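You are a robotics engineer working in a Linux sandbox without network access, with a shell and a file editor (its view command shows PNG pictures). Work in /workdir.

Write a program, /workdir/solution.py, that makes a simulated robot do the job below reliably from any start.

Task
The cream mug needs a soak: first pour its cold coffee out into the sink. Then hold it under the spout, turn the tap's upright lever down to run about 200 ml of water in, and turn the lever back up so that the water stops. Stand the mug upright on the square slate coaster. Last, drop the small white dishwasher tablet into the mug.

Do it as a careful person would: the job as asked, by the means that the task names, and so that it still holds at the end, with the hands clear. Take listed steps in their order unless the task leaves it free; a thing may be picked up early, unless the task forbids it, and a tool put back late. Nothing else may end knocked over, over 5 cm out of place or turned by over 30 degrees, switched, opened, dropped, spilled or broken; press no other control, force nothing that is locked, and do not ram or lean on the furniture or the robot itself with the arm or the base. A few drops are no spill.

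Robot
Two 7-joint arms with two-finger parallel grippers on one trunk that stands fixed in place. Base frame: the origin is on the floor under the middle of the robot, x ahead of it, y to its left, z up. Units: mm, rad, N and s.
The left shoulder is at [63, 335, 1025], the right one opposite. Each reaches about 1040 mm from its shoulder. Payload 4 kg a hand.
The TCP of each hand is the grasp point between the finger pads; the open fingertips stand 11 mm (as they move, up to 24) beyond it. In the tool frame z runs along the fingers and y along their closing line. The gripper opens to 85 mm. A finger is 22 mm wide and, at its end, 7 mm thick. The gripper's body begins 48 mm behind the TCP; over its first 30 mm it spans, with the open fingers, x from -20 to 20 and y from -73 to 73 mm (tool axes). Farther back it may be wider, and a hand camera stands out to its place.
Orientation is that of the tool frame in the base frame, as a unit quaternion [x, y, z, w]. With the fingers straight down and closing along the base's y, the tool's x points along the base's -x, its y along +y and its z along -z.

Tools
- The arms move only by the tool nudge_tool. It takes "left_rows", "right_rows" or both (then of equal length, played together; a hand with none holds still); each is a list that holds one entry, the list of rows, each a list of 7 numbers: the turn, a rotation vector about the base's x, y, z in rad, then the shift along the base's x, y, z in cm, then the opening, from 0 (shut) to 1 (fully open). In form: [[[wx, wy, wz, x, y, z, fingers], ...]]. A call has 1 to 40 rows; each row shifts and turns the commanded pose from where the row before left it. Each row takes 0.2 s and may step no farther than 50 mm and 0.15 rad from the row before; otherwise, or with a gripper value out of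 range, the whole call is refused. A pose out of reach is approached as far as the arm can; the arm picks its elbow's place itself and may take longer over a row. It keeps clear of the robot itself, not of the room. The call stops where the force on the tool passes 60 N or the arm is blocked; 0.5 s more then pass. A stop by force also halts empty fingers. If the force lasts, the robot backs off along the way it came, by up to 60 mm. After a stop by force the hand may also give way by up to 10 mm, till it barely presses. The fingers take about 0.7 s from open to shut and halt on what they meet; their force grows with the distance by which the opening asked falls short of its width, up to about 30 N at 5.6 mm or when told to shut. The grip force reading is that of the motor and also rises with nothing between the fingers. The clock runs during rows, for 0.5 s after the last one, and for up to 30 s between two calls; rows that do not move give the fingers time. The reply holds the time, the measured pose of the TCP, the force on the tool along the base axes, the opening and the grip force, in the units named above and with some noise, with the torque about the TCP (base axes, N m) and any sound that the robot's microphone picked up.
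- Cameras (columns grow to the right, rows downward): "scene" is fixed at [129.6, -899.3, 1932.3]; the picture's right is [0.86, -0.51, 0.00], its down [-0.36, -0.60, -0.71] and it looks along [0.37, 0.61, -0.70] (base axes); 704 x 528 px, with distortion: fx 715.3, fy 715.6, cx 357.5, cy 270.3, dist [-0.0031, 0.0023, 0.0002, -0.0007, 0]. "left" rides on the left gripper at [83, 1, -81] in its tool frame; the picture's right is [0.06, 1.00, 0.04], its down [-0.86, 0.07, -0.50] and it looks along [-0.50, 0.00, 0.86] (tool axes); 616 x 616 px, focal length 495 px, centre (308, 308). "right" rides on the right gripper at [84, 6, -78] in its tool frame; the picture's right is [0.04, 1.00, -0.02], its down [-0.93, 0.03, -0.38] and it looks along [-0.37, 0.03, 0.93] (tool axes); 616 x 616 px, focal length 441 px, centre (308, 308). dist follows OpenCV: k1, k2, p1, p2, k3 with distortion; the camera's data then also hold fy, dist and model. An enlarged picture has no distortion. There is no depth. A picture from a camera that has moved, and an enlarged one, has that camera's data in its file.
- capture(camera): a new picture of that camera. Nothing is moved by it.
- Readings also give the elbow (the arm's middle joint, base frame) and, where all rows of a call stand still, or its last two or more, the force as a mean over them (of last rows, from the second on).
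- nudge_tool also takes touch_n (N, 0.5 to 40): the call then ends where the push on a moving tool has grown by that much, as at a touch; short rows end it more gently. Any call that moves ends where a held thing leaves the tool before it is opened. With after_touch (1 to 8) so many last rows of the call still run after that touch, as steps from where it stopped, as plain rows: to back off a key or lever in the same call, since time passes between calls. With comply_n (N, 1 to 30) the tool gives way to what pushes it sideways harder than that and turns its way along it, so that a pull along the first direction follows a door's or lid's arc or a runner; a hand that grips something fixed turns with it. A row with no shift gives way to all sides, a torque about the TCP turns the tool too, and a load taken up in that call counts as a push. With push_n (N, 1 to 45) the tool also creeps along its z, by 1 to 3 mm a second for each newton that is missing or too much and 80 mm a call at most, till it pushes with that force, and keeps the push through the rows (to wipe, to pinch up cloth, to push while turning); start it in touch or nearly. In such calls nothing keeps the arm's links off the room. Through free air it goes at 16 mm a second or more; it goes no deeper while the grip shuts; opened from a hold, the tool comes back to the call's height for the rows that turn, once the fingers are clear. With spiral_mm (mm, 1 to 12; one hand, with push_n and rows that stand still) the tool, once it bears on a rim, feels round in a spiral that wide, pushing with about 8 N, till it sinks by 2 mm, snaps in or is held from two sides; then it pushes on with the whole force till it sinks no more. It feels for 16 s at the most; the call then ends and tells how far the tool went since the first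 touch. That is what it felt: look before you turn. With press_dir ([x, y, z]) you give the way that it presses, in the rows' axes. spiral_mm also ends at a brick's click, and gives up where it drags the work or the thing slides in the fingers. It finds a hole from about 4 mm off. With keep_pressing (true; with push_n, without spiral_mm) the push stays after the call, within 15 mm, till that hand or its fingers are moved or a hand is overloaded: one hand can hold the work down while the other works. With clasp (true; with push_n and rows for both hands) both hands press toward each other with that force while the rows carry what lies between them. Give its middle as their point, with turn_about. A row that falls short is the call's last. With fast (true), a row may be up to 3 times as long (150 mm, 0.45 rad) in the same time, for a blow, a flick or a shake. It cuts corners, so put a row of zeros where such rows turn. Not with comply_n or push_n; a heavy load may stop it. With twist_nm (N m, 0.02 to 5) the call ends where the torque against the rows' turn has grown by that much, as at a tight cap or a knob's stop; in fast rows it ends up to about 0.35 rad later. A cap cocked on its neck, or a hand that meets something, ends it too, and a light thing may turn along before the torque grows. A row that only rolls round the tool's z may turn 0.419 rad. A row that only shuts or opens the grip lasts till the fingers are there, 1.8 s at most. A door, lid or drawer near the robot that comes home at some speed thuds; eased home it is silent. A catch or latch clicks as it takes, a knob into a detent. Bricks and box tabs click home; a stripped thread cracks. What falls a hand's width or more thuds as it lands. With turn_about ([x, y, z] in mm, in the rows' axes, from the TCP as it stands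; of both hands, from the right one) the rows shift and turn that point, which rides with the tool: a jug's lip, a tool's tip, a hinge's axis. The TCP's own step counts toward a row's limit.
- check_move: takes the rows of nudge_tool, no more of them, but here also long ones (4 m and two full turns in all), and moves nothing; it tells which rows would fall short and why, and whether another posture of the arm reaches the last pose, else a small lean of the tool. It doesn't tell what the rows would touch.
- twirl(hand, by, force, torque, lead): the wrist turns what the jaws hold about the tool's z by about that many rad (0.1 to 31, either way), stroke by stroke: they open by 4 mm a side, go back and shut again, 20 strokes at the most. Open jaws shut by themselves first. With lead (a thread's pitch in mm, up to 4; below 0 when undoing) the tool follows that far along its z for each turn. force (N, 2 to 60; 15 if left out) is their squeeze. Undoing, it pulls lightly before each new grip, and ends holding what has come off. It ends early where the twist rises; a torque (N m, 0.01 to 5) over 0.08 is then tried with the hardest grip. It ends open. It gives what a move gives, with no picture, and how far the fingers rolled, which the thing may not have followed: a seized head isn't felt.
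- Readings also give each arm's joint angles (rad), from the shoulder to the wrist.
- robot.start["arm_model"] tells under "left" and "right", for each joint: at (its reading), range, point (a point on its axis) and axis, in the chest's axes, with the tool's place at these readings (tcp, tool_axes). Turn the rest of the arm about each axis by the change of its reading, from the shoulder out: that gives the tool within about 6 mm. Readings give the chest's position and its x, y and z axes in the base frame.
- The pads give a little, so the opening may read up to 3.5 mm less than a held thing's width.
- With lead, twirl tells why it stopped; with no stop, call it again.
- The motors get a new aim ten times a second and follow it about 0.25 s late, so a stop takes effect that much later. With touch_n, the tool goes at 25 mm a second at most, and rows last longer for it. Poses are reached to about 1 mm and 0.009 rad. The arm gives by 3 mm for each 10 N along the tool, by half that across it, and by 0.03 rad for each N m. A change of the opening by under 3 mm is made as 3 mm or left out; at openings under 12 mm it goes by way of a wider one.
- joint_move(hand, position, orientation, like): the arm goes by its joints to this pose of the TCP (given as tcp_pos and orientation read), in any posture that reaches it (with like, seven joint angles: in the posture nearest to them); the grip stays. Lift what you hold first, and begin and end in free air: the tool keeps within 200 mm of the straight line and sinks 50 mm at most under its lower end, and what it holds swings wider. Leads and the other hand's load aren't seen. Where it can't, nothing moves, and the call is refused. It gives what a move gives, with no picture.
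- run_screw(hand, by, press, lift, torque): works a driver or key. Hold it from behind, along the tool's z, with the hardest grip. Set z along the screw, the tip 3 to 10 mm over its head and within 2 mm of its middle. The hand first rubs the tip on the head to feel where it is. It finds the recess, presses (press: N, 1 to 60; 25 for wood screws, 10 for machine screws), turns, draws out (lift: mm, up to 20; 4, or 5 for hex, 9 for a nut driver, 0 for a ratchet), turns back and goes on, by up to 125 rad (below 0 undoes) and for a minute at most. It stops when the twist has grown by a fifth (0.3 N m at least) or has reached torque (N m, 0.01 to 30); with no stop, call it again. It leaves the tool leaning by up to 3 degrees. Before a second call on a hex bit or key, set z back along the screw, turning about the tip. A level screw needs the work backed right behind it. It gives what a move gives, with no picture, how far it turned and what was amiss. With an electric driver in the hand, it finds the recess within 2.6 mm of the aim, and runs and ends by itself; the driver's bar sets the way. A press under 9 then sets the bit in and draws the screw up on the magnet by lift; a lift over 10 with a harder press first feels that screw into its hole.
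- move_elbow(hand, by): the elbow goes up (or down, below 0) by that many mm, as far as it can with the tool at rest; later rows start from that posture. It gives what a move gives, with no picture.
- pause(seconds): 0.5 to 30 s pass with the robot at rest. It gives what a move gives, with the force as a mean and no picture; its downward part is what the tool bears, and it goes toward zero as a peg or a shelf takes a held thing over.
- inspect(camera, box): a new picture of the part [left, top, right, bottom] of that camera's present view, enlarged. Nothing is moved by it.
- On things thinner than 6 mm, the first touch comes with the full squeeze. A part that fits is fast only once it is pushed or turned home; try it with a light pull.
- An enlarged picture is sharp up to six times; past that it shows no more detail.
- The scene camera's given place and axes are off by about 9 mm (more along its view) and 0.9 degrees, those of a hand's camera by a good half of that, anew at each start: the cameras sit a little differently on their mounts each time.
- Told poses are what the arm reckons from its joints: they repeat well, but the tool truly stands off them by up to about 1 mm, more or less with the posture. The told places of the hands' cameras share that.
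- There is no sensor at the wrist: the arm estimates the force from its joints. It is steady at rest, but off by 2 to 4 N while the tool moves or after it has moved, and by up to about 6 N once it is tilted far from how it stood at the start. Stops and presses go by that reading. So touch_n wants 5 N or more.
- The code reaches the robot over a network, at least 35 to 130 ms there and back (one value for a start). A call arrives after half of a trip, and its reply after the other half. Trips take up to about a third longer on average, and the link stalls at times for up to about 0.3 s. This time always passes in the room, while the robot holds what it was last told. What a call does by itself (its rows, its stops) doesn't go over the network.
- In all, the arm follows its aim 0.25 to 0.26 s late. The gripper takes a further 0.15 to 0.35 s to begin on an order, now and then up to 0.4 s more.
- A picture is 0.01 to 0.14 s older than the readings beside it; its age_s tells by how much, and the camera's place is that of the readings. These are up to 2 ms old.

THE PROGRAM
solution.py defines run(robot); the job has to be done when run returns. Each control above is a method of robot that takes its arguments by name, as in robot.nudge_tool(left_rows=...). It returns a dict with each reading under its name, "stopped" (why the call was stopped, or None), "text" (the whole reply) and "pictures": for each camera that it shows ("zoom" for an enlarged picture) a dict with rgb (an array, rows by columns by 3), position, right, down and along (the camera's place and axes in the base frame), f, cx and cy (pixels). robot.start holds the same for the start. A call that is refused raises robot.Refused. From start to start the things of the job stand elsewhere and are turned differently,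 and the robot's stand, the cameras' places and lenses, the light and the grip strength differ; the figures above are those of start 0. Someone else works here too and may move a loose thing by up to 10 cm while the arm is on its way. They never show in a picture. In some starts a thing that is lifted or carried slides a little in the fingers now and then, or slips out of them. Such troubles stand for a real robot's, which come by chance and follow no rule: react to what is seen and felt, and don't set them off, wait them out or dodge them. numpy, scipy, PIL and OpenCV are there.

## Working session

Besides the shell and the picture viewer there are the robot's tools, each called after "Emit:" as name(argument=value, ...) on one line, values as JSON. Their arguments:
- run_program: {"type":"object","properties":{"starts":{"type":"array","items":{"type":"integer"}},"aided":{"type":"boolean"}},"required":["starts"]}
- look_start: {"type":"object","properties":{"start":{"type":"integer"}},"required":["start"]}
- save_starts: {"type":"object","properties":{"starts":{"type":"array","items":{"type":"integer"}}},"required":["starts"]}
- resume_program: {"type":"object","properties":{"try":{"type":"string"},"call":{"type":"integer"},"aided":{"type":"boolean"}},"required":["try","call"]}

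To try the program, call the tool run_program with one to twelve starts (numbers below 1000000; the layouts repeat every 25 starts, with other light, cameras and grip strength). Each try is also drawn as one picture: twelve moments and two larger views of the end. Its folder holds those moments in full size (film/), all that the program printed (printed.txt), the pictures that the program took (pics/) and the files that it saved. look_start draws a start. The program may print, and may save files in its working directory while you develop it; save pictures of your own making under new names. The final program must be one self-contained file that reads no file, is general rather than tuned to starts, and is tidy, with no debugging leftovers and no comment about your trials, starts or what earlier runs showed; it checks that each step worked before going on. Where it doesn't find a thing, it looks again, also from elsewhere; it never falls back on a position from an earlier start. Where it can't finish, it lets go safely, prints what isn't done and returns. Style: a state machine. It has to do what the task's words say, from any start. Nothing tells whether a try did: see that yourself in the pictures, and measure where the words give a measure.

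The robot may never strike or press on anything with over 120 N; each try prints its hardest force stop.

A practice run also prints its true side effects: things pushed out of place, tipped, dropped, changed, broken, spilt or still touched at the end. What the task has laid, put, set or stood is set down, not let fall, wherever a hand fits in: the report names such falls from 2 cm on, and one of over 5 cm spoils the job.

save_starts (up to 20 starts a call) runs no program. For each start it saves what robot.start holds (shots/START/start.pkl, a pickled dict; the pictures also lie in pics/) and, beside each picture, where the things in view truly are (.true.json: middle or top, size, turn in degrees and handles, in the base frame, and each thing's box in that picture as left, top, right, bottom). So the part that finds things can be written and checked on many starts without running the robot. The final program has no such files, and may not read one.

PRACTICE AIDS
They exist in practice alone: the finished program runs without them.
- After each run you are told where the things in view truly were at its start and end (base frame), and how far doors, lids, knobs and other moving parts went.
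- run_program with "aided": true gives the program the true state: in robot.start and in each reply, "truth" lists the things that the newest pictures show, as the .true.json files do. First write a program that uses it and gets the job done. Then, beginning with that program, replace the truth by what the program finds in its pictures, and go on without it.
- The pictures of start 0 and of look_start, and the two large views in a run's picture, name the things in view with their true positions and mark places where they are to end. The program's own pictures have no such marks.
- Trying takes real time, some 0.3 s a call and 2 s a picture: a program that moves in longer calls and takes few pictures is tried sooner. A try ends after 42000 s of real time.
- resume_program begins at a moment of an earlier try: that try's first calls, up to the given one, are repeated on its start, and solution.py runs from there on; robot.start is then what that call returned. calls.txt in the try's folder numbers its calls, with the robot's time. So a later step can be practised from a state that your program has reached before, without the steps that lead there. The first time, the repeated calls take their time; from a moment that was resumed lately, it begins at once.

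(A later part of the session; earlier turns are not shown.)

```bash
cd /workdir/dev && sed -n 315,590p p5_job.py
```

```text
    def grounded(self, mug):
        """The mug at the very level of what it stands on."""
        if mug is None or mug.foot[2] < self.kitchen.top - 50:
            return mug
        on_coaster = self.coaster and norm((mug.foot - self.coaster.top)[:2]) < self.coaster.size[0] / 2
        return replace(mug, foot=np.append(mug.foot[:2], self.coaster.top[2] if on_coaster else self.kitchen.top))

    def see_mug(self, *cameras):
        return self.grounded(self.see(find_mug, [self.eyes.snap(camera) for camera in cameras], self.mug))

    def notice_moves(self, *cameras):
        """Looks whether the coaster or the tablet is somewhere else by now."""
        pictures, before = [self.eyes.snap(camera) for camera in cameras], (self.coaster, self.tablet)

        def newest(find, known):
            seen = self.see(find, pictures, known)
            return seen if seen and (not known or norm(seen.top - known.top) > 14) else known

        self.coaster = newest(find_coaster, self.coaster)
        if not self.tablet_dropped:
            self.tablet = newest(find_tablet, self.tablet)
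        return self.coaster is not before[0] or self.tablet is not before[1]

    def hover_pose(self, arm, near):
        """Where to stop for a look on the way to the pose near a thing."""
        inward = -heading(arm.bearing(near))
        poses = np.array([moved(near, 50 * np.cos(near[4]) * UP, back=80), moved(near, 70 * UP + 60 * inward),
                          moved(near, 70 * UP), moved(near, 30 * UP + 40 * inward), near])
        return poses[np.argmin(np.minimum(arm.strain(poses, self.obstacles()), [9, 9, 9, 9, 5]) + np.arange(5) / 4)]

    def withdraw(self, arm):
        """Draws the open hand back from between things."""
        near = moved(arm.pose, back=STAND_OFF)
        for pose in (near, moved(near, -40 * heading(arm.bearing(near))), moved(arm.pose, 40 * UP)):
            poses = np.vstack([arm.pose, *arm.straight([pose], Arm.SMOOTH)])
            gaps = arm.gaps(poses, Obstacles(self.kitchen, self.clutter), arm.high_elbow(poses)[0])
            if gaps.min() > min(gaps[0] - 2, 1) and arm.rehearse(poses) is not None:
                return arm.go(pose, pace=(18.0, 0.1))

    # States

    def spot_sink(self):
        """The kitchen, roughly. If no camera shows it, the hands go up and aside for the next try."""
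        for camera in ("scene", *HANDS):
            kitchen = find_sink(self.eyes.snap(camera))
            if kitchen:
                return kitchen
        for arm in self.arms.values():
            bearing = arm.side * (45 - 30 * (self.setbacks % 3)) * DEG
            arm.unwind(make_pose(arm.shoulder + 380 * heading(bearing) + 240 * UP, bearing, 55 * DEG))
        raise Setback("the sink is not to be seen")

    def survey(self):
        self.kitchen = rough = self.spot_sink()
        # Until the worktop has been looked at, the arms keep above anything that may stand on it.
        self.clutter = [(rough.point((0, v, 225)), 280.0) for v in (-800, -520, 520, 800)]
        for arm in self.arms.values():
            if arm.unwind(self.park_pose(arm)):
                self.parked.add(arm.name)
        overview, pictures = self.eyes.snap("scene"), []
        for arm, (turn, opening) in itertools.product(self.arms.values(), ((40, 25.0), (5, FULL_OPENING))):
            azimuth = rough.yaw - arm.side * (turn + 12 * (self.setbacks % 3)) * DEG
            pictures.append(self.look_at(rough.point((10, 0, 0)), 560, 30 * DEG, azimuth, [arm.name], opening))
        kitchen = self.eyes.measure_kitchen(pictures, rough)
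        if not kitchen:
            self.park(arm)
            raise Setback("the hand cameras don't confirm the sink")
        self.kitchen = kitchen
        self.eyes.align_scene(overview, rough, kitchen)
        pictures = self.scan(self.SEARCHES[0]) + [overview]
        self.mug = find_mug(pictures, kitchen)
        self.clutter = find_clutter([p.without(mug_bodies(self.mug) if self.mug else []) for p in pictures], kitchen)
        self.surveyed = True
        self.tablet = self.see(find_tablet, pictures)
        self.coaster = self.see(find_coaster, pictures)
        return State.PICK_MUG

    def pick_mug(self):
        for arm in self.arms.values():      # parking unwinds the joints, which is hard to do with the mug in hand
            self.park(arm)
        self.mug = self.grounded(self.mug or self.locate(find_mug, "mug"))
        self.coaster = self.coaster or self.locate(find_coaster, "coaster")
        self.plan = MugPlan(self.arms, self.mug, self.coaster, self.obstacles(without=[self.mug]))

        def options():
            for grip, turn, azimuth in self.plan.picks(self.contents, self.shunned):
                hand, pitch = self.plan.grips[grip]
                pose = mug_grip(self.mug, self.mug.foot, azimuth, pitch)
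                near = moved(pose, back=STAND_OFF)
                yield (self.arms[hand], self.hover_pose(self.arms[hand], near), (near, pose, moved(pose, LIFT * UP)),
                       (self.arms[hand], grip, turn, azimuth, pitch))

        arm, grip, turn, azimuth, pitch = self.travel(options(), "to the mug")
        arm.open_to(FULL_OPENING)
        planned, hover = self.mug, arm.pose
        for close in (False, True):
            self.mug = self.see_mug(arm.name)
            if not self.mug or norm((self.mug.foot - planned.foot)[:2]) > 14 \
                    or abs(wrap(self.mug.handle - planned.handle)) > 12 * DEG:
                print("          the mug is not as it was seen before")
                if close:
                    arm.go(hover)
                return State.PICK_MUG
            pose = mug_grip(self.mug, self.mug.foot, azimuth, pitch)
            arm.go(moved(pose, back=52 if close else STAND_OFF))
        if arm.feel(pose, 10):
            raise Setback("the hand met something on its way round the mug")
        width = arm.set_opening(0)
        if abs(width - 2 * self.mug.radius) > 5:
            arm.set_opening(FULL_OPENING)
            raise Setback(f"the fingers shut to {width:.0f} mm, which is not the mug's width")
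        rim = (self.mug.rim - arm.tcp) @ arm.axes * (1, 0, 1)
        self.hold = Hold(arm, grip, turn, pitch, self.mug.handle - azimuth, rim, UP @ arm.axes)
        arm.load = mug_load(self.mug, self.contents, pitch, self.hold.handle)
        self.on_coaster = False
        self.watch_hold()
        lifted = moved(pose, LIFT * UP)
        if arm.overload(lifted, arm.load.mass) > 0:
            arm.brace(self.kitchen.top + 150)
        seated = self.hold.rim
        arm.go(moved(pose, 14 * UP), pace=(5.0, 0.05))
        self.watch_hold()
        if norm(self.hold.rim - seated) < 6:
            arm.go(lifted, pace=Arm.SLOW)
            self.watch_hold()
        if norm(self.hold.rim - seated) > 6:
            print("          the mug slid in the fingers")
            self.lower_mug(self.mug.foot[2], self.mug.handle, 10)
            return State.PICK_MUG
        if arm.overload(lifted, arm.load.mass) > 0:
            arm.go(arm.drawn_in(lifted, arm.load.mass), pace=Arm.SLOW)
        return State.CARRY_MUG

    def has_mug(self):
        return self.hold.arm.grip == 0 and self.hold.arm.opening > 2 * self.mug.radius - 12

    def watch_hold(self):
        """Sees how the mug sits in the fingers now, and what is in it."""
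        if not self.has_mug():
            raise Setback("the mug has left the fingers")
        arm, hold = self.hold.arm, self.hold
        picture = self.eyes.snap(arm.name)
        inside = look_into_held(picture, self.mug.scale, arm.tcp + arm.axes @ hold.rim, arm.axes @ hold.axis,
                                arm.axes[:, 1])
        hold.rim, hold.axis = (inside.rim - arm.tcp) @ arm.axes, inside.axis @ arm.axes
        return inside

    def carry_mug(self):
        self.watch_hold()
        if self.hold.is_poor or not self.plan.can_act(self.contents, self.hold.grip, self.hold.turn):
            return State.SET_DOWN
        return State.POUR if self.contents is Contents.SLOPS else State.FILL

    def pour(self):
        hold, arm = self.hold, self.hold.arm
        ways = pours(arm, self.mug, hold.pitch, hold.handle, self.obstacles())
        pose, tipped = self.travel(((arm, way[1], (way[2], way[1]), way[1:]) for way in ways), "over the bowl")
        arm.go(tipped, pace=(10.0, 0.075))
        self.link.call("pause", seconds=2.5)
        arm.go(pose, pace=Arm.BRISK)
        inside = self.watch_hold()
        if inside.is_dark or (inside.volume or 0) > 50:
            raise Setback("the mug is not empty yet")
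        self.contents, self.water = Contents.NOTHING, 0.0
        return State.CARRY_MUG

    def take_lever(self, arm, grips, alone):
        """Goes to the lever, sees just where it is, and grips it."""
        def options():
            for grip in grips:
                pulled = lever_pose(self.kitchen, grip, LEVER_ANGLE, LEVER_ANGLE)
                near = moved(grip, back=STAND_OFF)
                pushed = lever_pose(self.kitchen, grip, LEVER_PUSH, 0.0)
                yield arm, self.hover_pose(arm, near), (near, grip, pulled, pushed), grip

        arm.open_to(LEVER_OPENING)
        grip = self.travel(options(), "to the lever", alone)
        pictures = [self.eyes.snap(arm.name)]
        viewpoint = moved(grip, back=STAND_OFF)
        arm.go(viewpoint)
        pictures.append(self.eyes.snap(arm.name))
        seen = find_lever(pictures, self.kitchen, 45 * DEG if self.tap_hand else 0.0)
        if not seen:
            raise Setback("the lever is not to be seen")
        shift, angle = seen
        grip = moved(lever_pose(self.kitchen, grip, angle, angle), shift)
        arm.go(moved(grip, back=36))
        if arm.feel(grip, 10):
            raise Setback("the hand met something on its way round the lever")
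        self.lever = Lever(arm, replace(self.kitchen, origin=self.kitchen.origin + shift), viewpoint, pictures[-1],
                           self.tap_hand and self.lever)
        self.lever.seize(angle)
        if not self.lever.is_held:
            arm.set_opening(LEVER_OPENING)
            raise Setback("the fingers missed the lever")

    def leave_lever(self):
        """Lets the lever go and sees that it stands as it did at first."""
        lever, self.tap_hand = self.lever, self.lever.arm
        lever.let_go()
        turn = lever_turn(lever.upright_view, self.eyes.snap(lever.arm.name), lever.kitchen)
        note('lever turn', round(turn / DEG, 1)) #DBG
        if turn > (0.9 + 0.4 * lever.regrips) * DEG:
            raise Setback("the lever is not quite upright")
        self.tap_hand = None

    def run_water(self, target, watched):
        """Opens the tap and shuts it as the mug gets to the target; a held mug is watched meanwhile."""
        lever, amount = self.lever, target - self.water
        before = lever.swept(self.link.clock) if lever.log else 0.0
        self.tap_hand, flows = lever.arm, [self.flow]
        lever.open(np.clip(amount / (5 * self.flow), 6 * DEG, 15 * DEG))
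        for _ in range(40):
            began = self.link.clock
            seen = self.watch_hold().volume if watched else None
            swept = lever.swept(self.link.clock) - before
            if seen is not None and max(seen - self.water, self.flow * swept) > 55:
                flows.append((seen - self.water) / swept)
                self.flow = np.clip(np.median(flows), 45, 250)
            lever.arm.send(np.zeros((1, 6)))
            left = amount / self.flow - (lever.swept(self.link.clock) - before) - lever.closing_sweep()
            wait = left / max(lever.angle, 2 * DEG)
            if wait < self.link.clock - began + 0.7:
                time.sleep(float(max(wait, 0)))
                break
        lever.shut()
        return lever.swept(self.link.clock) - before

    def judge_water(self, seen, added=0.0):
        """Takes in a reading of the mug, after about so much more has run."""
        before, self.water = self.water, self.water + added if seen is None else seen * (seen > 50)
        print(f"          the mug holds {self.water:.0f} ml")
        # In a brimful mug there is no waterline to see, so a reading that falls means too much as well.
        if self.water > WATER_MOST or self.water < before + added / 4 - 30:
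            self.contents = Contents.SLOPS
        elif self.water >= WATER_LEAST:
            self.contents = Contents.WATER

    def fill(self):
        hold, holder = self.hold, self.hold.arm
        holder.load = replace(holder.load, mass=Contents.WATER.value)
        setups = self.plan.setups[hold.grip]
        holds = list({tuple(pose): pose for _, pose, _ in setups}.values())
        pose = self.travel(((holder, hold.corrected(pose), (), pose) for pose in holds), "under the spout")
        self.judge_water(self.watch_hold().volume)
        if self.contents is not Contents.NOTHING:
            return State.CARRY_MUG
        self.take_lever(self.other(holder), [grip for _, p, grip in setups if np.array_equal(p, pose)], False)
        for _ in range(3):
            if self.contents is Contents.NOTHING:
                self.watch_hold()
                if norm(hold.corrected(pose)[:3] - holder.tcp) > 6 or abs(hold.pitch - holder.pose[4]) > 5 * DEG:
                    holder.follow(holder.straight([hold.corrected(pose)], Arm.SLOW))
                swept = self.run_water(WATER_ML, watched=True)
                self.judge_water(self.watch_hold().volume, self.flow * swept)
        self.leave_lever()
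        if (self.watch_hold().volume or 0) > self.water + 20:
            self.tap_hand, self.contents = self.other(holder), Contents.NOTHING
            raise Setback("the water still runs")
        return State.CARRY_MUG

    def gauge_standing_mug(self):
        picture = self.look_at(self.mug.rim, 330, 35 * DEG)
        self.mug = self.locate(find_mug, "mug", [picture], self.mug)
        return look_into_standing(picture, self.mug).volume

    def is_under_spout(self):
        return self.mug is not None and norm((self.mug.foot - self.kitchen.point(Kitchen.OUTLET))[:2]) < 20

    def fill_standing(self):
        levers = [(cost, self.arms[hand], grip) for hand in HANDS for grip, cost in zip(*self.plan.levers[hand])]
        if not levers:
            raise Setback("neither hand reaches the lever")
        arm = min(levers, key=lambda lever: lever[0])[1]
        print("          the hands can't reach spout and lever at once, so the mug stands under the spout")
        self.take_lever(arm, self.plan.levers[arm.name][0][:12], True)
```

```bash
cd /workdir/dev && cat p4_plan.py
```

```text
# ------------------------------------------------------------------------------------ planning

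STAND_OFF = 70.0        # from a grip back to the pose of the last look
LIFT = 38.0
LEVER_OPENING = 32.0
LEVER_ANGLE = 22 * DEG
LEVER_PUSH = -9 * DEG   # the aim that presses the lever home, since the arm gives


class Contents(Enum):
    """What is in the mug; the value is the most that the mug then weighs, in kg."""
    SLOPS = 0.63    # the coffee, or too much water
    NOTHING = 0.53
    WATER = 0.73


def rim_offset(azimuth, pitch):
    """From the TCP to the middle of the held mug's rim. Flat grips go deeper; steep ones would meet the rim."""
    depth = np.interp(pitch / DEG, (10, 20, 30), (42, 37, 28))
    return 3 * heading(azimuth) + np.multiply.outer(depth, UP)


def mug_grip(mug, foot, azimuth, pitch):
    """The pose that holds the mug by its body when its foot is at the given place."""
    return make_pose(foot + mug.rim - mug.foot - rim_offset(azimuth, pitch), azimuth, pitch)


def mug_load(mug, contents, pitch, handle):
    """The held mug; handle is its azimuth from the hand's."""
    grip = mug_grip(mug, np.zeros(3), 0.0, pitch)
    ring = (mug.radius - 8) * heading(np.arange(8) * np.pi / 4)
    centres = np.vstack([ring + 8 * UP, ring + mug.rim - mug.foot - 8 * UP, mug.handle_points(handle)])
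    return Load(np.column_stack([(centres - grip[:3]) @ tool_axes(grip), np.full(len(centres), 9.0)]), contents.value)


def lever_pose(kitchen, grip, aim, angle):
    """The grip on the lever carried round its pivot by `aim`, with the pads flat on a rod that leans by `angle`."""
    axis = -kitchen.axes[:, 1]
    spoke = kitchen.point(Kitchen.LEVER_GRIP) - kitchen.point(Kitchen.LEVER_PIVOT)
    rod = rotation(axis * angle)[:, 2] @ tool_axes(grip)
    return moved(grip, rotation(axis * aim) @ spoke - spoke, roll=np.arctan2(rod[..., 1], rod[..., 0]))


def best(costs, count):
    """The indices of the lowest finite costs, in order."""
    order = np.argsort(costs, axis=None, kind="stable")[:count]
    return [np.unravel_index(i, costs.shape) for i in order if np.isfinite(costs.flat[i])]


def lever_grips(arm, obstacles):
    """Poses that hold the lever, with their costs.

    The lever can be stiffer than the pads' friction, so the hand comes in from the side
    as far as it can: then the pads' faces pull and push.
    """
    kitchen = obstacles.kitchen
    slant, pitch, lead = combinations(np.arange(22, 57, 3) * DEG, np.arange(0, 46, 5) * DEG, (6, 11))
    grips = make_pose(kitchen.point(Kitchen.LEVER_GRIP), kitchen.yaw + slant, pitch)
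    grips = moved(grips, back=lead[:, None])
    with_stream = replace(obstacles, posts=obstacles.posts + [(kitchen.point(Kitchen.OUTLET), 12.0)])
    costs = (arm.strain(lever_pose(kitchen, grips, LEVER_PUSH, 0.0), obstacles, LEVER_OPENING)
             + arm.strain(lever_pose(kitchen, grips, LEVER_ANGLE, LEVER_ANGLE), with_stream, 12.0) / 2
             + arm.strain(moved(grips, back=STAND_OFF), obstacles, LEVER_OPENING) / 4
             + (np.maximum(45 * DEG - slant, 0) / (18 * DEG)) ** 2 + 0.4 * pitch + 0.03 * (lead - 6))
    keep = [i for i, in best(costs, 60)]
    return grips[keep], costs[keep]


def tap_setups(holder, turner, mug, pitch, obstacles, grips, grip_costs):
    """(cost, pose that holds the mug under the spout, the other hand's grip on the lever), best first."""
    kitchen = obstacles.kitchen
    outlet = kitchen.point(Kitchen.OUTLET)
    turn, height, short = combinations(np.arange(-60, 61, 10) * DEG, (0, -25, -45), (0, 8, 15, 21))
    azimuth = holder.bearing(outlet) + turn
    feet = outlet + UP * (kitchen.top + height - outlet[2])[:, None] - short[:, None] * heading(azimuth)
    holds = mug_grip(mug, feet, azimuth, pitch)
    load = mug_load(mug, Contents.WATER, pitch, 0.0)
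    hold_costs = holder.strain(holds, obstacles, load=load) + ((short - 4) / 18) ** 2 - height / 400
    keep = [i for i, in best(hold_costs, 40)]
    if not keep or not len(grips):
        return []
    holding = holder.planned_balls(holds[keep], load=load)[:, None]
    gap = np.min([ball_gap(holding, turner.planned_balls(poses, LEVER_OPENING)[None]) for poses in (
        grips, lever_pose(kitchen, grips, LEVER_ANGLE, LEVER_ANGLE), moved(grips, back=STAND_OFF))], 0)
    costs = np.where(gap > 15, hold_costs[keep, None] + grip_costs + 3 * np.exp(-np.maximum(gap, 0) / 20), np.inf)
    return [(costs[i, j], holds[keep[i]], grips[j]) for i, j in best(costs, 200)]


def pours(arm, mug, pitch, handle, obstacles):
    """(cost, pose with the mug upright over the bowl, pose with it tipped out), best first."""
    kitchen = obstacles.kitchen
    u, v, z, turn = combinations((-90, -50, -10), (-40, 10), (65, 85, 110), np.arange(-45, 46, 15) * DEG)
    places = kitchen.point(np.column_stack([u, v, z]))
    upright = make_pose(places, arm.bearing(places) + turn, pitch)
    load = mug_load(mug, Contents.SLOPS, pitch, handle)
    # Rolling alone can't tip a mug that is held steeply, so the hand flattens as it rolls.
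    flat = np.interp(pitch / DEG, (0, 15, 30, 45, 60, 75), (0, 15, 15, 8, -3, -16)) * DEG
    full = np.arccos(max((np.cos(114 * DEG) - np.sin(pitch) * np.sin(flat)) / (np.cos(pitch) * np.cos(flat)), -0.9))
    tipped = [make_pose(places, upright[:, 3], flat, roll) for roll in (full, -full)]
    costs = np.array([np.max([arm.strain(upright + share * (end - upright), obstacles, load=load)
                              for share in (0, 0.35, 0.7, 1)], 0) + z / 200 + np.abs(u + 40) / 400
                      + 0.2 * (end[:, 5] * np.sin(handle) < 0) for end in tipped])
    return [(costs[i, j], upright[j], tipped[i][j]) for i, j in best(costs, 40)]


class MugPlan:
    """The cheapest chain of grips that takes the mug over the bowl, under the spout and to the coaster.

    A grip is a hand, a pitch and the handle's direction in the hand. Where no one grip serves,
    the mug is stood on a free spot and taken anew. Only where the two hands can't reach spout
    and lever at once does it stand in the bowl to be filled.
    """
    PITCHES = {10 * DEG: 0.25, 20 * DEG: 0.0, 30 * DEG: 0.05, 45 * DEG: 0.15, 60 * DEG: 0.15, 75 * DEG: 0.15,
               90 * DEG: 0.15}
    TURNS = np.arange(36) * 10 * DEG
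    HERE, COASTER, BOWL, FIRST_FREE = range(4)
    PICK_COST, BOWL_COST = 1.5, 20.0

    def __init__(self, arms, mug, coaster, obstacles):
        self.arms, self.mug = arms, mug
        self.grips = list(itertools.product(HANDS, self.PITCHES))
        kitchen = obstacles.kitchen
        bowl = kitchen.point((Kitchen.OUTLET[0] + 5, 0, -Kitchen.BOWL_DEPTH))
        self.spots = np.array([mug.foot, coaster.top, bowl, *self.free_spots(mug, coaster, obstacles)])
        handles = self.spots[:, None, None] + mug.handle_points(self.TURNS)
        room = obstacles.gap(np.concatenate([handles, np.full(handles.shape[:-1] + (1,), 7.0)], -1))
        room = np.minimum(room, np.minimum(np.roll(room, 1, 1), np.roll(room, -1, 1)))
        # Tables run over grip, spot, the handle's azimuth there, and its direction in the hand.
        self.take = {contents: self.grip_costs(obstacles, contents) for contents in (Contents.SLOPS, Contents.WATER)}
        self.take[Contents.NOTHING] = self.take[Contents.SLOPS]
        self.put = {contents: take + np.where(room > 6, 0, np.inf)[None, :, :, None]
                    for contents, take in self.take.items()}

        levers = {hand: lever_grips(arms[hand], obstacles) for hand in HANDS}
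        self.levers, self.setups = levers, {}
        pour, fill = np.full((2, len(self.grips), 1), np.inf)
        for g, (hand, pitch) in enumerate(self.grips):
            if pitch < 35 * DEG:
                other = HANDS[1 - HANDS.index(hand)]
                self.setups[g] = tap_setups(arms[hand], arms[other], mug, pitch, obstacles, *levers[other])
                fill[g] = min((way[0] for way in self.setups[g]), default=np.inf)
            if pitch < 65 * DEG:
                pour[g] = min((way[0] for way in pours(arms[hand], mug, pitch, 0.0, obstacles)), default=np.inf)

        self.direct, self.held, self.standing = {}, {}, {}
        self.solve(Contents.WATER, np.full((len(self.grips), len(self.TURNS)), np.inf), {self.COASTER: 0.0})
        from_bowl = self.standing_costs(Contents.WATER, self.held[Contents.WATER])[self.BOWL]
        self.solve(Contents.NOTHING, fill + self.held[Contents.WATER], {self.BOWL: self.BOWL_COST + from_bowl})
        self.solve(Contents.SLOPS, pour + self.held[Contents.NOTHING], {})

    @staticmethod
    def free_spots(mug, coaster, obstacles):
        u, v = combinations((-245, -185, -125, -65, -5), (-470, -400, -330, -270, 270, 340))
        spots = obstacles.kitchen.point(np.column_stack([u, v, 0 * u]))
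        gaps = [norm(spots[:, :2] - top[:2]) - radius for top, radius in obstacles.posts + coaster.posts()]
        return spots[np.min(gaps, 0) > mug.radius + 30]

    def grip_costs(self, obstacles, contents):
        count = len(self.TURNS)
        hand_turn = (np.arange(count)[:, None] - np.arange(count)) % count
        tips = [(0, y, z, 10) for y in (-47, 47) for z in (-8, 4)]
        table = []
        for hand, pitch in self.grips:
            arm = self.arms[hand]
            poses = mug_grip(self.mug, self.spots[:, None], self.TURNS, pitch)
            reach = np.maximum(arm.strain(poses, obstacles, load=replace(NO_LOAD, mass=contents.value), braced=True),
                               arm.strain(moved(poses, LIFT / 2 * UP, back=STAND_OFF), obstacles))
            grip = mug_grip(self.mug, np.zeros(3), 0.0, pitch)
            hand_way = np.vstack([placed(moved(grip, back=back), np.vstack([hand_balls(FULL_OPENING), tips]))
                                  for back in (0, 20, 40)])
            handles = self.mug.handle_points(self.TURNS)
            gap = ball_gap(np.concatenate([handles, np.full(handles.shape[:-1] + (1,), 7.0)], -1), hand_way)
            in_hand = np.where(gap > 5, 0.6 * np.exp(-np.maximum(gap, 0) / 8), np.inf)
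            table.append(reach[:, hand_turn] + in_hand + self.PITCHES[pitch])
        return np.array(table) / 2

    def standing_costs(self, contents, held):
        return (self.take[contents] + held[:, None, None, :]).min((0, 3)) + self.PICK_COST

    def solve(self, contents, direct, ends):
        """Costs to go with these contents, from those of acting at once and of the spots that end the stage."""
        standing = np.full((len(self.spots), len(self.TURNS)), np.inf)
        for spot, cost in ends.items():
            standing[spot] = cost
        for _ in range(4):
            held = np.minimum(direct, (self.put[contents] + standing[None, :, :, None]).min((1, 2)))
            standing[self.FIRST_FREE:] = self.standing_costs(contents, held)[self.FIRST_FREE:]
        self.direct[contents], self.held[contents], self.standing[contents] = direct, held, standing

    def picks(self, contents, shunned):
        """(grip, handle's direction in the hand, hand's azimuth) for taking the mug where it is, best first."""
        handle = int(np.argmin(np.abs(wrap(self.TURNS - self.mug.handle))))
        costs = self.take[contents][:, self.HERE, handle] + self.held[contents]
        costs[shunned] += 3 * self.PICK_COST
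        return [(g, turn, self.TURNS[handle] - self.TURNS[turn]) for g, turn in best(costs, 12)]

    def can_act(self, contents, grip, turn):
        """Whether to pour or fill with this grip, rather than change it."""
        direct = self.direct[contents][grip, turn]
        return np.isfinite(direct) and direct <= self.held[contents][grip, turn] + 0.5

    def puts(self, contents, grip, turn, leeway):
        """(spot, hand's azimuth) for standing the held mug down: the best way, and those that cost little more."""
        costs = self.put[contents][grip, :, :, turn] + self.standing[contents]
        costs[costs > costs.min() + leeway] = np.inf
        return [(spot, self.TURNS[handle] - self.TURNS[turn]) for spot, handle in best(costs, 25)]

    def refuges(self, grip, turn):
        """The same for any free spot, whatever is to follow."""
        costs = self.put[Contents.WATER][grip, self.FIRST_FREE:, :, turn]
        return [(spot + self.FIRST_FREE, self.TURNS[handle] - self.TURNS[turn]) for spot, handle in best(costs, 25)]


def tablet_grips(tablet):
    """Poses that pinch the tablet with the fingertips just off the worktop, and the widths that they meet."""
    quarter, pitch = combinations(range(4), np.array([90, 75, 60, 45, 32]) * DEG)
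    azimuth = tablet.yaw + quarter * np.pi / 2
    lowest = 23.5 * np.sin(pitch) + 10 * np.cos(pitch)
    ahead = 13 * np.cos(pitch) - 4 * np.sin(2 * pitch)
    places = tablet.top + UP * (lowest + 3.5 - tablet.size[2])[:, None] - ahead[:, None] * heading(azimuth)
    return make_pose(places, azimuth, pitch), np.where(quarter % 2, tablet.size[0], tablet.size[1])


def views(arm, camera, target, distance, pitch, obstacles, azimuth=None):
    """(cost, pose) from which the hand's camera looks at the target about as asked, best first."""
    turn, tilt, stretch = combinations(np.arange(-75, 76, 15) * DEG, np.arange(10, 71, 10) * DEG, (0.85, 1, 1.2, 1.5))
    poses = make_pose(np.zeros((len(turn), 3)), arm.bearing(target) + turn, tilt)
    sight = camera.position + (distance * stretch)[:, None] * camera.axes[:, 2]
    poses[:, :3] = target - (tool_axes(poses) @ sight[..., None])[..., 0]
    costs = arm.strain(poses, obstacles) + 2 * (tilt - pitch) ** 2 + 4 * np.log(stretch) ** 2
    costs += 0 if azimuth is None else 0.6 * wrap(poses[:, 3] - azimuth) ** 2
    roomy = (obstacles.gap(arm.planned_balls(poses)) > 45) & (poses[:, 2] > obstacles.kitchen.top + 150)
    return [(costs[i], poses[i]) for i, in best(np.where(roomy, costs, np.inf), 10)]
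```

```bash
cd /workdir/dev && cat p2_arm.py
```

```text
# ------------------------------------------------------------------------------------ the arms

def hand_balls(opening):
    """Balls (x, y, z, radius) in the tool frame that cover the hand, but for its fingertips."""
    half = opening / 2
    paired = [(0, half + 7, -12, 12), (0, half + 20, -36, 15), (0, 57, -66, 16), (0, 50, -86, 16),
              (0, 26, -78, 23), (62, 32, -150, 22)]
    single = [(0, 0, -70, 24), (0, 0, -120, 39), (0, 0, -155, 40), (0, 0, -190, 40), (0, 0, -228, 40),
              (0, 0, -266, 46), (-39, 0, -97, 18), (-39, 0, -111, 18), (83, 0, -97, 23), (55, 0, -112, 13),
              (62, 0, -150, 22)]
    return np.array(paired + [(x, -y, z, r) for x, y, z, r in paired] + single, float)


def placed(pose, balls):
    """Balls of the tool frame, taken to the base frame for any array of poses."""
    centres = from_tool(pose, balls[:, :3])
    return np.concatenate([centres, np.broadcast_to(balls[:, 3:], centres.shape[:-1] + (1,))], -1)


@dataclass
class Load:
    balls: np.ndarray   # in the tool frame
    mass: float         # kg, at the most


NO_LOAD = Load(np.zeros((0, 4)), 0.0)


class Link:
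    """The connection to the robot; keeps the newest readings."""

    def __init__(self, robot):
        self.robot = robot
        self.readings = dict(robot.start)

    def call(self, control, **arguments):
        try:
            reply = getattr(self.robot, control)(**arguments)
        except self.robot.Refused as refusal:
            raise Setback(f"{control} was refused: {refusal}") from refusal
        self.readings.update(reply)
        return reply

    @property
    def clock(self):
        return self.readings["time_s"]


class Arm:
    """One arm: its kinematics, the planning of its paths, and their execution."""
    UPPER, FORE, HAND = 420.8, 314.4, 309.5
    BORNE = (4.97, 2.99, 1.03)      # kg that weigh on the end of each of these links
    STRENGTH = 3340.0               # kg mm that the shoulder holds up without sagging
    BRISK, SMOOTH, SLOW = (42.0, 0.13), (24.0, 0.08), (10.0, 0.05)      # most shift and turn in a row

    def __init__(self, link, name):
        self.link, self.name = link, name
        self.side = 1 if name == "left" else -1
        model = link.readings["arm_model"][name]
        chest, axes = np.array(link.readings["chest position"]), np.array(link.readings["chest axes"])
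        self.model_angles = np.array(model["at"])
        self.low, self.high = np.array(model["range"]).T
        self.joint_points = chest + np.array(model["point"]) @ axes
        self.joint_axes = unit(np.array(model["axis"]) @ axes)
        self.model_tcp = chest + np.array(model["tcp"]) @ axes
        self.model_tool = (np.array(model["tool_axes"]) @ axes).T
        self.shoulder = np.append(self.joint_points[0, :2], self.joint_points[1, 2])
        self.attitude = np.array([azimuth_of(self.axes[:, 0] + self.axes[:, 2]), np.arcsin(-self.axes[2, 2]), 0.0])
        self.grip = 1.0
        self.load = NO_LOAD

    def reading(self, what):
        return np.array(self.link.readings[f"{self.name}_{what}"], float)

    @property
    def tcp(self):
        return self.reading("tcp_pos")

    @property
    def axes(self):
        return np.clip(Rotation.from_quat(self.reading("orientation")).as_matrix(), -1, 1)

    @property
    def pose(self):
        return np.append(self.tcp, self.attitude)

    @property
    def opening(self):
        return float(self.reading("opening"))

    def bearing(self, position):
        return azimuth_of(position[..., :3] - self.shoulder)

    # Kinematics

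    def forward(self, angles):
        """TCP, tool axes, and each joint's point and axis."""
        turn, shift, points, axes = np.eye(3), np.zeros(3), [], []
        for point, axis, change in zip(self.joint_points, self.joint_axes, angles - self.model_angles):
            points.append(turn @ point + shift)
            axes.append(turn @ axis)
            turn = turn @ rotation(axis * change)
            shift = points[-1] - turn @ point
        return turn @ self.model_tcp + shift, turn @ self.model_tool, np.array(points), np.array(axes)

    @staticmethod
    def jacobian(tcp, points, axes):
        return np.vstack([np.cross(axes, tcp - points).T, 300 * axes.T])

    def inverse(self, angles, pose, rounds=12):
        """The least change of the joints that gives the pose, as the arm's controller makes it.

        Returns the angles, the elbow's place and the remaining error.
        """
        wanted = tool_axes(pose)
        for _ in range(rounds):
            tcp, tool, points, axes = self.forward(angles)
            error = np.append(pose[:3] - tcp, 300 * turn_between(tool, wanted))
            if norm(error) < 0.3:
                break
            jacobian = self.jacobian(tcp, points, axes)
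            step = jacobian.T @ np.linalg.solve(jacobian @ jacobian.T + 40 * np.eye(6), error)
            angles = np.clip(angles + step * min(1, 0.3 / np.abs(step).max()), self.low + 0.03, self.high - 0.03)
        return angles, points[3], norm(error)

    def high_elbow(self, poses):
        """The highest place of the elbow, and the wrist's place, for any array of poses."""
        wrist = poses[..., :3] - self.HAND * tool_axes(poses)[..., 2]
        span = norm(wrist - self.shoulder)[..., None]
        along = (wrist - self.shoulder) / span
        out = np.clip((self.UPPER ** 2 - self.FORE ** 2 + span ** 2) / (2 * span), -self.UPPER, self.UPPER)
        rise = np.sqrt(self.UPPER ** 2 - out ** 2) * unit(UP - along * along[..., 2:])
        return self.shoulder + out * along + rise, wrist

    def moment(self, poses, elbows, mass):
        """What the shoulder joint has to hold up, in kg mm."""
        wrist = poses[..., :3] - self.HAND * tool_axes(poses)[..., 2]
        links = (elbows - self.shoulder, wrist - elbows, poses[..., :3] - wrist)
        arms = sum((borne + mass) * link[..., :2] for borne, link in zip(self.BORNE, links))
        return (arms * unit(links[0][..., :2])).sum(-1)

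    def overload(self, poses, mass):
        return self.moment(poses, self.high_elbow(poses)[0], mass) - self.STRENGTH

    def drawn_in(self, pose, mass):
        """The pose, brought as far toward the shoulder as that needs to hold the mass with the elbow high."""
        poses = moved(np.tile(pose, (16, 1)), -8 * np.arange(16)[:, None] * heading(self.bearing(pose)))
        return poses[np.argmin(np.maximum(self.overload(poses, mass), 0))]

    def easy_posture(self, pose):
        """Joint angles for the pose with the elbow high and the wrist unwound."""
        elbow, wrist = self.high_elbow(pose)
        bearing = self.bearing(wrist)
        leans = [np.arctan2(v @ heading(bearing), v[2])
                 for v in (elbow - self.shoulder, wrist - elbow, pose[:3] - wrist)]
        swing = bearing * np.sign(self.joint_axes[0, 2])
        seed = np.array([swing, leans[0], 0, leans[1] - leans[0], 0, wrap(leans[2] - leans[1]), 0])
        return self.inverse(seed, pose, 40)[0]

    def straight_wrist_pose(self, bearing, pitch, lean):
        """A pose with the hand in line with the forearm: there the wrist unwinds without tilting the hand."""
        pose = make_pose(self.shoulder + self.UPPER * (np.sin(lean) * heading(bearing) + np.cos(lean) * UP), bearing, pitch)
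        return moved(pose, back=-self.FORE - self.HAND)

    def balls(self, poses, elbows, opening, load):
        """Balls that cover the arm, its hand and its load."""
        wrist = poses[..., :3] - self.HAND * tool_axes(poses)[..., 2]
        limbs = [(wrist + share * (elbows - wrist), radius)
                 for share, radius in ((0, 58), (0.2, 48), (0.4, 44), (0.6, 46), (0.8, 52), (1, 66))]
        limbs += [(elbows + share * (self.shoulder - elbows), 56) for share in (0.2, 0.4, 0.6, 0.8)]
        limbs += [(elbows + side * unit(np.cross(elbows - self.shoulder, wrist - elbows)), 52) for side in (-48, 48)]
        limbs = np.stack([np.concatenate([c, np.full(c.shape[:-1] + (1,), r)], -1) for c, r in limbs], -2)
        return np.concatenate([placed(poses, np.vstack([hand_balls(opening), load.balls])), limbs], -2)

    def present_balls(self):
        return self.balls(self.pose, self.reading("elbow"), self.opening, self.load)

    def planned_balls(self, poses, opening=FULL_OPENING, load=NO_LOAD):
        return self.balls(poses, self.high_elbow(poses)[0], opening, load)

    def strain(self, poses, obstacles, opening=FULL_OPENING, load=NO_LOAD, braced=False):
        """A cost for each pose: 0 if easy, more near the arm's limits or obstacles, inf beyond them."""
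        elbow, wrist = self.high_elbow(poses)
        offset = wrist - self.shoulder
        slack = self.UPPER + self.FORE - norm(offset)
        near = np.minimum(norm(offset) - 270, norm(offset[..., :2]) - 130)
        bend = np.arccos(np.clip((unit(wrist - elbow) * unit(poses[..., :3] - wrist)).sum(-1), -1, 1))
        twist = np.abs(wrap(poses[..., 3] - self.bearing(wrist)))
        able = ((slack > 1.5) & (near > 0) & (bend < 110 * DEG) & (twist < 150 * DEG)
                & (np.abs(self.bearing(wrist)) < 125 * DEG) & (norm(wrist[..., :2]) > 220))
        overload = self.moment(poses, elbow, load.mass) - self.STRENGTH
        able &= overload < (260 if braced else 10)
        gap = np.full(slack.shape, -1.0)
        gap[able] = obstacles.gap(self.balls(poses[able], elbow[able], opening, load))
        cost = (0.5 * np.exp(-np.maximum(slack, 0) / 15) + 0.4 * np.exp(-np.maximum(near, 0) / 50)
                + np.exp(-np.maximum(gap, 0) / 12) + 0.4 * (bend / (110 * DEG)) ** 4 + 0.06 * twist ** 2
                + np.maximum(overload, 0) / 40)
        return np.where(gap > 3, cost, np.inf)

    # Paths: a path is a list of legs, a leg an array with the pose after each row

    def between(self, start, end, swing, shares):
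        """Poses part way along the straight line, or with swing along a curve that circles the shoulder."""
        ends = np.array([start, end])
        ends[:, 3] = self.bearing(ends) + wrap(ends[:, 3] - self.bearing(ends))
        poses = ends[0] + shares[:, None] * (ends[1] - ends[0])
        if swing:
            radius = np.interp(shares, (0, 1), norm(ends[:, :2] - self.shoulder[:2]))
            bearing = np.interp(shares, (0, 1), self.bearing(ends))
            poses[:, :2] = (self.shoulder + radius[:, None] * heading(bearing))[:, :2]
        return poses

    def leg(self, start, end, pace, swing=False):
        """The rows of one move, eased in and out."""
        probe = self.between(start, end, swing, np.linspace(0, 1, 11))
        axes = tool_axes(probe)
        rows = 10 * max(norm(np.diff(probe[:, :3], axis=0)).max() / pace[0],
                        norm(turn_between(axes[:-1], axes[1:])).max() / pace[1])
        count = int(np.ceil(rows)) + (2 if rows > 0.7 else 1)
        speed = np.minimum(np.minimum(np.arange(1, count + 1), np.arange(count, 0, -1)), 3)
        return self.between(start, end, swing, np.cumsum(speed) / speed.sum())

    def straight(self, poses, pace, start=None):
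        poses = [self.pose if start is None else start, *poses]
        return [self.leg(a, b, pace) for a, b in zip(poses, poses[1:])]

    def rehearse(self, poses, reserve=0.0):
        """The elbow's place and the largest joint step for each of the poses, or None if the arm can't follow.

        The reserve is the angle that the rolling joints are to keep from their stops.
        """
        angles, course = self.reading("joint angles"), []
        most = np.maximum(np.abs(angles) + 0.08, self.high[0] - reserve)
        for pose in poses:
            after, elbow, error = self.inverse(angles, pose)
            step, angles = np.abs(after - angles).max(), after
            if error > 2.5 or step > 0.7 or np.any(np.abs(angles) > most):
                return None
            course.append([*elbow, step])
        return np.array(course)

    def gaps(self, poses, obstacles, elbows):
        return obstacles.gap(self.balls(poses, elbows, max(self.opening, self.grip * FULL_OPENING), self.load))

    def is_clear(self, poses, obstacles, elbows=None, open_end=False):
        """For any array of paths: whether they keep off all things, as far as their ends allow."""
        high, wrist = self.high_elbow(poses)
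        gap = self.gaps(poses, obstacles, high if elbows is None else elbows)
        way = np.cumsum(norm(np.diff(poses[..., :3], axis=-2, prepend=poses[..., :1, :3])), -1)
        wanted = np.minimum(obstacles.margin, gap[..., :1] + way / 10)
        if not open_end:
            wanted = np.minimum(wanted, gap[..., -1:] + (way[..., -1:] - way) / 10)
        overload = self.overload(poses, self.load.mass)
        return np.all((gap + 3 > wanted) & (norm(wrist - self.shoulder) < self.UPPER + self.FORE + 2)
                      & (overload < 25 + np.maximum(overload[..., :1] - way, 0)), -1)

    def exits(self, pose, obstacles):
        """A spread of places in free air from which a straight line leads to the pose."""
        turn, rise, length = combinations(np.arange(0, 360, 40) * DEG, np.array([-10, 0, 20, 45, 65, 85]) * DEG,
                                          (70, 150, 250, 360))
        shifts = length[:, None] * (heading(pose[3] + np.pi + turn) * np.cos(rise)[:, None] + UP * np.sin(rise)[:, None])
        lines = pose + np.linspace(0, 1, 8)[:, None] ** 1.5 * np.pad(shifts, ((0, 0), (0, 3)))[:, None]
        ends = lines[self.is_clear(lines, obstacles, open_end=True), -1]
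        ends = ends[np.isfinite(self.strain(ends, obstacles, load=self.load))]
        return np.vstack([pose, np.random.default_rng(0).permutation(ends)[:18]])

    def detours(self, goal, obstacles, pace, thorough):
        """Paths to try: straight, then up and over, or if thorough by way of any exits from both ends."""
        start = self.pose
        vias = []
        if thorough:
            pairs = sorted(itertools.product(self.exits(start, obstacles), self.exits(goal, obstacles)),
                           key=lambda pair: norm(np.diff([start, *pair, goal], axis=0)[:, :3]).sum())
            vias = [(*pair, swing) for pair in pairs for swing in (False, True)]
            middles = np.array([self.between(*via, np.linspace(0, 1, 9)) for via in vias])
            vias = [via for via, clear in zip(vias, self.is_clear(middles, obstacles)) if clear]
            vias = vias[:10] + vias[10::len(vias) // 30 + 1]
        else:
            yield self.straight([goal], pace)
            for lift, tuck in ((0, 0), (0, 50), (50, 30), (0, 130), (110, 80), (60, 220), (190, 150), (190, 320)):
                height = max(start[2], goal[2]) + lift
                ends = [moved(p, UP * (height - p[2]) - tuck * heading(self.bearing(p))
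                              * np.clip(norm(p[:2] - self.shoulder[:2]) / 400 - 1.1, 0, 1)) for p in (start, goal)]
                vias += [(*ends, False), (*ends, True)]
        for out, back, swing in vias:
            yield [self.leg(a, b, pace, round_about)
                   for a, b, round_about in ((start, out, False), (out, back, swing), (back, goal, False))
                   if norm(a - b) > 1e-3]

    def route(self, goal, obstacles, then=(), pace=BRISK, thorough=False, reserve=0.05):
        """A clear path to the goal, from which the arm can go straight on through `then`; or None."""
        for path in self.detours(goal, obstacles, pace, thorough):
            poses = np.vstack([self.pose, *path])
            if not self.is_clear(poses, obstacles):
                continue
            course = self.rehearse(poses, reserve)
            if course is None or not self.is_clear(poses, obstacles, course[:, :3]):
                continue
            path = self.slowed(path, poses, course, obstacles)
            if self.can_go_on(path, then, obstacles, reserve):
                return path
        return None

    def can_go_on(self, path, then, obstacles, reserve=0.0):
        """Whether, after the path, the arm can go straight on through `then` with its limbs off all things."""
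        poses = np.vstack([self.pose, *path])
        onward = np.vstack([poses[-1], *self.straight(then, self.BRISK, poses[-1])])
        course = self.rehearse(np.vstack([poses, onward]), reserve)
        if course is None:
            return False
        limbs = self.balls(onward, course[len(poses):, :3], 0, NO_LOAD)[:, len(hand_balls(0)):]
        return obstacles.gap(limbs).min() > (3 if path else 0)

    def slowed(self, path, poses, course, obstacles):
        """The path with more rows where it passes near things or a joint turns fast: the arm strays less then."""
        steps = np.diff(poses, axis=0)
        steps[:, 3] = wrap(steps[:, 3])
        room = ndimage.minimum_filter1d(self.gaps(poses, obstacles, course[:, :3]), 3)[1:]
        spin = ndimage.maximum_filter1d(course[:, 3], 3)[1:]
        parts = np.ceil(np.maximum(norm(steps[:, :3]) / np.maximum(0.4 * room, 15), spin / 0.16)).clip(1).astype(int)
        rows = [pose + np.outer(np.arange(1, n + 1) / n, step) for pose, step, n in zip(poses, steps, parts)]
        ends = np.cumsum([len(leg) for leg in path])
        return [np.vstack(rows[end - len(leg):end]) for leg, end in zip(path, ends)]

    # Execution

    def send(self, rows, **options):
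        rows = [[*map(float, row), float(self.grip)] for row in rows]
        return self.link.call("nudge_tool", **{f"{self.name}_rows": [rows]}, **options)

    def follow(self, path, aim=None, **options):
        """Runs a path, from the measured pose or else from the given last aim. Returns why it stopped early."""
        calls = []
        for leg in path:
            for part in np.array_split(leg, -(-len(leg) // 36)):
                if calls and len(calls[-1]) + len(part) <= 36:
                    calls[-1] = np.vstack([calls[-1], part])
                else:
                    calls.append(part)
        for poses in calls:
            position, axes = (self.tcp, self.axes) if aim is None else (aim[:3], tool_axes(aim))
            axes = np.concatenate([axes[None], tool_axes(poses)])
            shifts = np.diff(np.vstack([position, poses[:, :3]]), axis=0)
            rows = np.hstack([turn_between(axes[:-1], axes[1:]), shifts / 10])
            parts = int(max(norm(rows[0, :3]) / 0.145, norm(rows[0, 3:]) / 4.8)) + 1
            stopped = self.send([rows[0] / parts] * parts + list(rows[1:]), **options)["stopped"]
            off = norm(poses[:, :3] - self.tcp) + 200 * norm(turn_between(axes[1:], self.axes))
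            self.attitude = poses[np.argmin(off) if stopped else -1, 3:].copy()
            if stopped:
                return stopped
            if aim is None and off[-1] > 20:
                return "the hand fell short of its aim"
            aim = None if aim is None else poses[-1]
        return None

    def run(self, path, aim=None):
        stopped = self.follow(path, aim)
        if stopped:
            raise Setback(f"the {self.name} arm stopped: {stopped}")

    def go(self, *poses, pace=SMOOTH):
        self.run(self.straight(poses, pace))

    def feel(self, pose, force):
        """Moves slowly toward the pose; returns why it ended early, as at a touch."""
        return self.follow(self.straight([pose], (4.0, 0.03)), touch_n=force)

    def set_opening(self, width):
        self.grip = float(np.clip(width / FULL_OPENING, 0, 1))
        self.send(np.zeros((1, 6)))
        return self.opening

    def open_to(self, width):
        if abs(self.opening - width) > 4:
            self.set_opening(width)

    def elbow_room(self, by):
        """How much of this rise or fall the elbow can make before a rolling joint nears its stop."""
        angles, room = self.reading("joint angles"), 0.0
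        most, start = np.maximum(np.abs(angles) + 0.02, self.high[0] - 0.45), self.forward(angles)[2][3, 2]
        for _ in range(60):
            tcp, _, points, axes = self.forward(angles)
            idle = np.linalg.svd(self.jacobian(tcp, points, axes))[2][-1]
            rise = self.jacobian(points[3], points, axes)[2, :3] @ idle[:3]
            angles, elbow, _ = self.inverse(angles + 0.06 * np.sign(rise * by) * idle, self.pose)
            if abs(room) < abs(by) and np.any(np.abs(angles) > most):
                return room
            room = elbow[2] - start
        return by

    def move_elbow(self, by):
        if abs(by) > 8:
            self.link.call("move_elbow", hand=self.name, by=float(by))

    def raise_elbow(self, tolerance):
        sag = self.high_elbow(self.pose)[0][2] - self.reading("elbow")[2]
        if sag > tolerance:
            self.move_elbow(self.elbow_room(sag))

    def brace(self, lowest):
        """Swings the elbow out sideways, which takes load off the shoulder at a long reach."""
        self.move_elbow(max(self.shoulder[2] + 10, lowest) - self.reading("elbow")[2])

    def unwind(self, pose, most_tilt=np.pi):
        """Goes by the joints to a pose in free air, in its easy posture; returns whether there was a way."""
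        angles, posture = self.reading("joint angles"), self.easy_posture(pose)
        level = min(self.forward(between)[1][2] @ self.axes[2] for between in np.linspace(angles, posture, 12))
        if np.abs(posture - angles).max() < 0.6 and norm(pose[:3] - self.tcp) < 10:
            return True
        if level < np.cos(most_tilt):
            return False
        try:
            reply = self.link.call("joint_move", hand=self.name, position=pose[:3].tolist(), like=posture.tolist(),
                                   orientation=Rotation.from_matrix(tool_axes(pose)).as_quat().tolist())
        except Setback:
            return False
        if reply["stopped"]:
            raise Setback(f"the {self.name} arm stopped: {reply['stopped']}")
        self.attitude = pose[3:].copy()
        return True
```

```bash
cd /workdir && ls runs | tail -15; cat runs/022_start116/printed.txt | head -80; cat dev/build.sh; cat dev/p7_debug.py
```

```text
018_start107
019_start106
020_start101
020_start108
020_start109
020_start110
020_start111
020_start112
021_start111
022_start115
022_start116
022_start117
022_start118
022_start119
022_start120
488s SURVEY; PICK_MUG; the mug slid in the fingers; PICK_MUG; CARRY_MUG; POUR; CARRY_MUG; SET_DOWN; FILL_STANDING; the hands can't reach spout and lever at once, so the mug stands under the spout; the mug holds 157 ml; FILL_STANDING; the hands can't reach spout and lever at once, so the mug stands under the spout; the mug holds 196 ml; PICK_MUG; CARRY_MUG; SET_DOWN; things are not where they were seen before; SET_DOWN; things are not where they were seen before; SET_DOWN; the left arm stopped: the hand fell short of its aim; RECOVER; CARRY_MUG; SET_DOWN; PICK_MUG; CARRY_MUG; SET_DOWN; CHECK_MUG; PICK_TABLET; DROP_TABLET; CHECK_MUG; The job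 is done.
#!/bin/bash
cd /workdir/dev
case $1 in
 aided) cat p1_base.py p2_arm.py p3_stub.py p4_plan.py p5_job.py p6_stub.py p7_debug.py > ../solution.py;;
 debug) cat p1_base.py p2_arm.py p3_vision.py p4_plan.py p5_job.py p7_debug.py p8_vdebug.py > ../solution.py;;
 final) cat p1_base.py p2_arm.py p3_vision.py p4_plan.py p5_job.py | grep -v "#DBG" > ../solution.py;;
esac
wc -l ../solution.py


np.set_printoptions(precision=1,suppress=True,linewidth=200)
_sw=Lever.swing
def _swing(s,aim):
    _sw(s,aim); print(f'            swing t {s.arm.link.clock} aim {aim/DEG:.1f} angle {s.angle/DEG:.1f} F {(s.arm.reading("wrist_force")-s.idle_force)@s.kitchen.axes} w {s.arm.opening}')
Lever.swing=_swing
_rw=Job.run_water
def _run(s,*a,**k):
    r=_rw(s,*a,**k); print(f'            flow {s.flow:.0f} swept {r:.3f}'); return r
Job.run_water=_run
_tr=Job.travel
def _travel(s,o,aim,alone=True):
    o=list(o); t=time.time(); tag=_tr(s,[(a,g,th,(i,tg)) for i,(a,g,th,tg) in enumerate(o)],aim,alone); a=o[tag[0]][0]
    print(f'            {aim}: {a.name} #{tag[0]}/{len(o)} at {s.kitchen.local(a.tcp).round()} az {wrap(a.pose[3]-s.kitchen.yaw)/DEG:.0f} pitch {a.pose[4]/DEG:.0f} err {norm(a.tcp-o[tag[0]][1][:3]):.1f} q {a.reading("joint angles")}')
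    return tag[1]
Job.travel=_travel
_call=Link.call
_seen=set()
def _c(s,control,**k):
    d=_call(s,control,**k)
    for l in d.get('text','').split('\n'):
        if not l.startswith(('left','right','chest','time','taken')) and l and (l not in _seen or 'so far' not in l): _seen.add(l); print('            !!',s.clock,control,l[:200])
    return d
Link.call=_c
```

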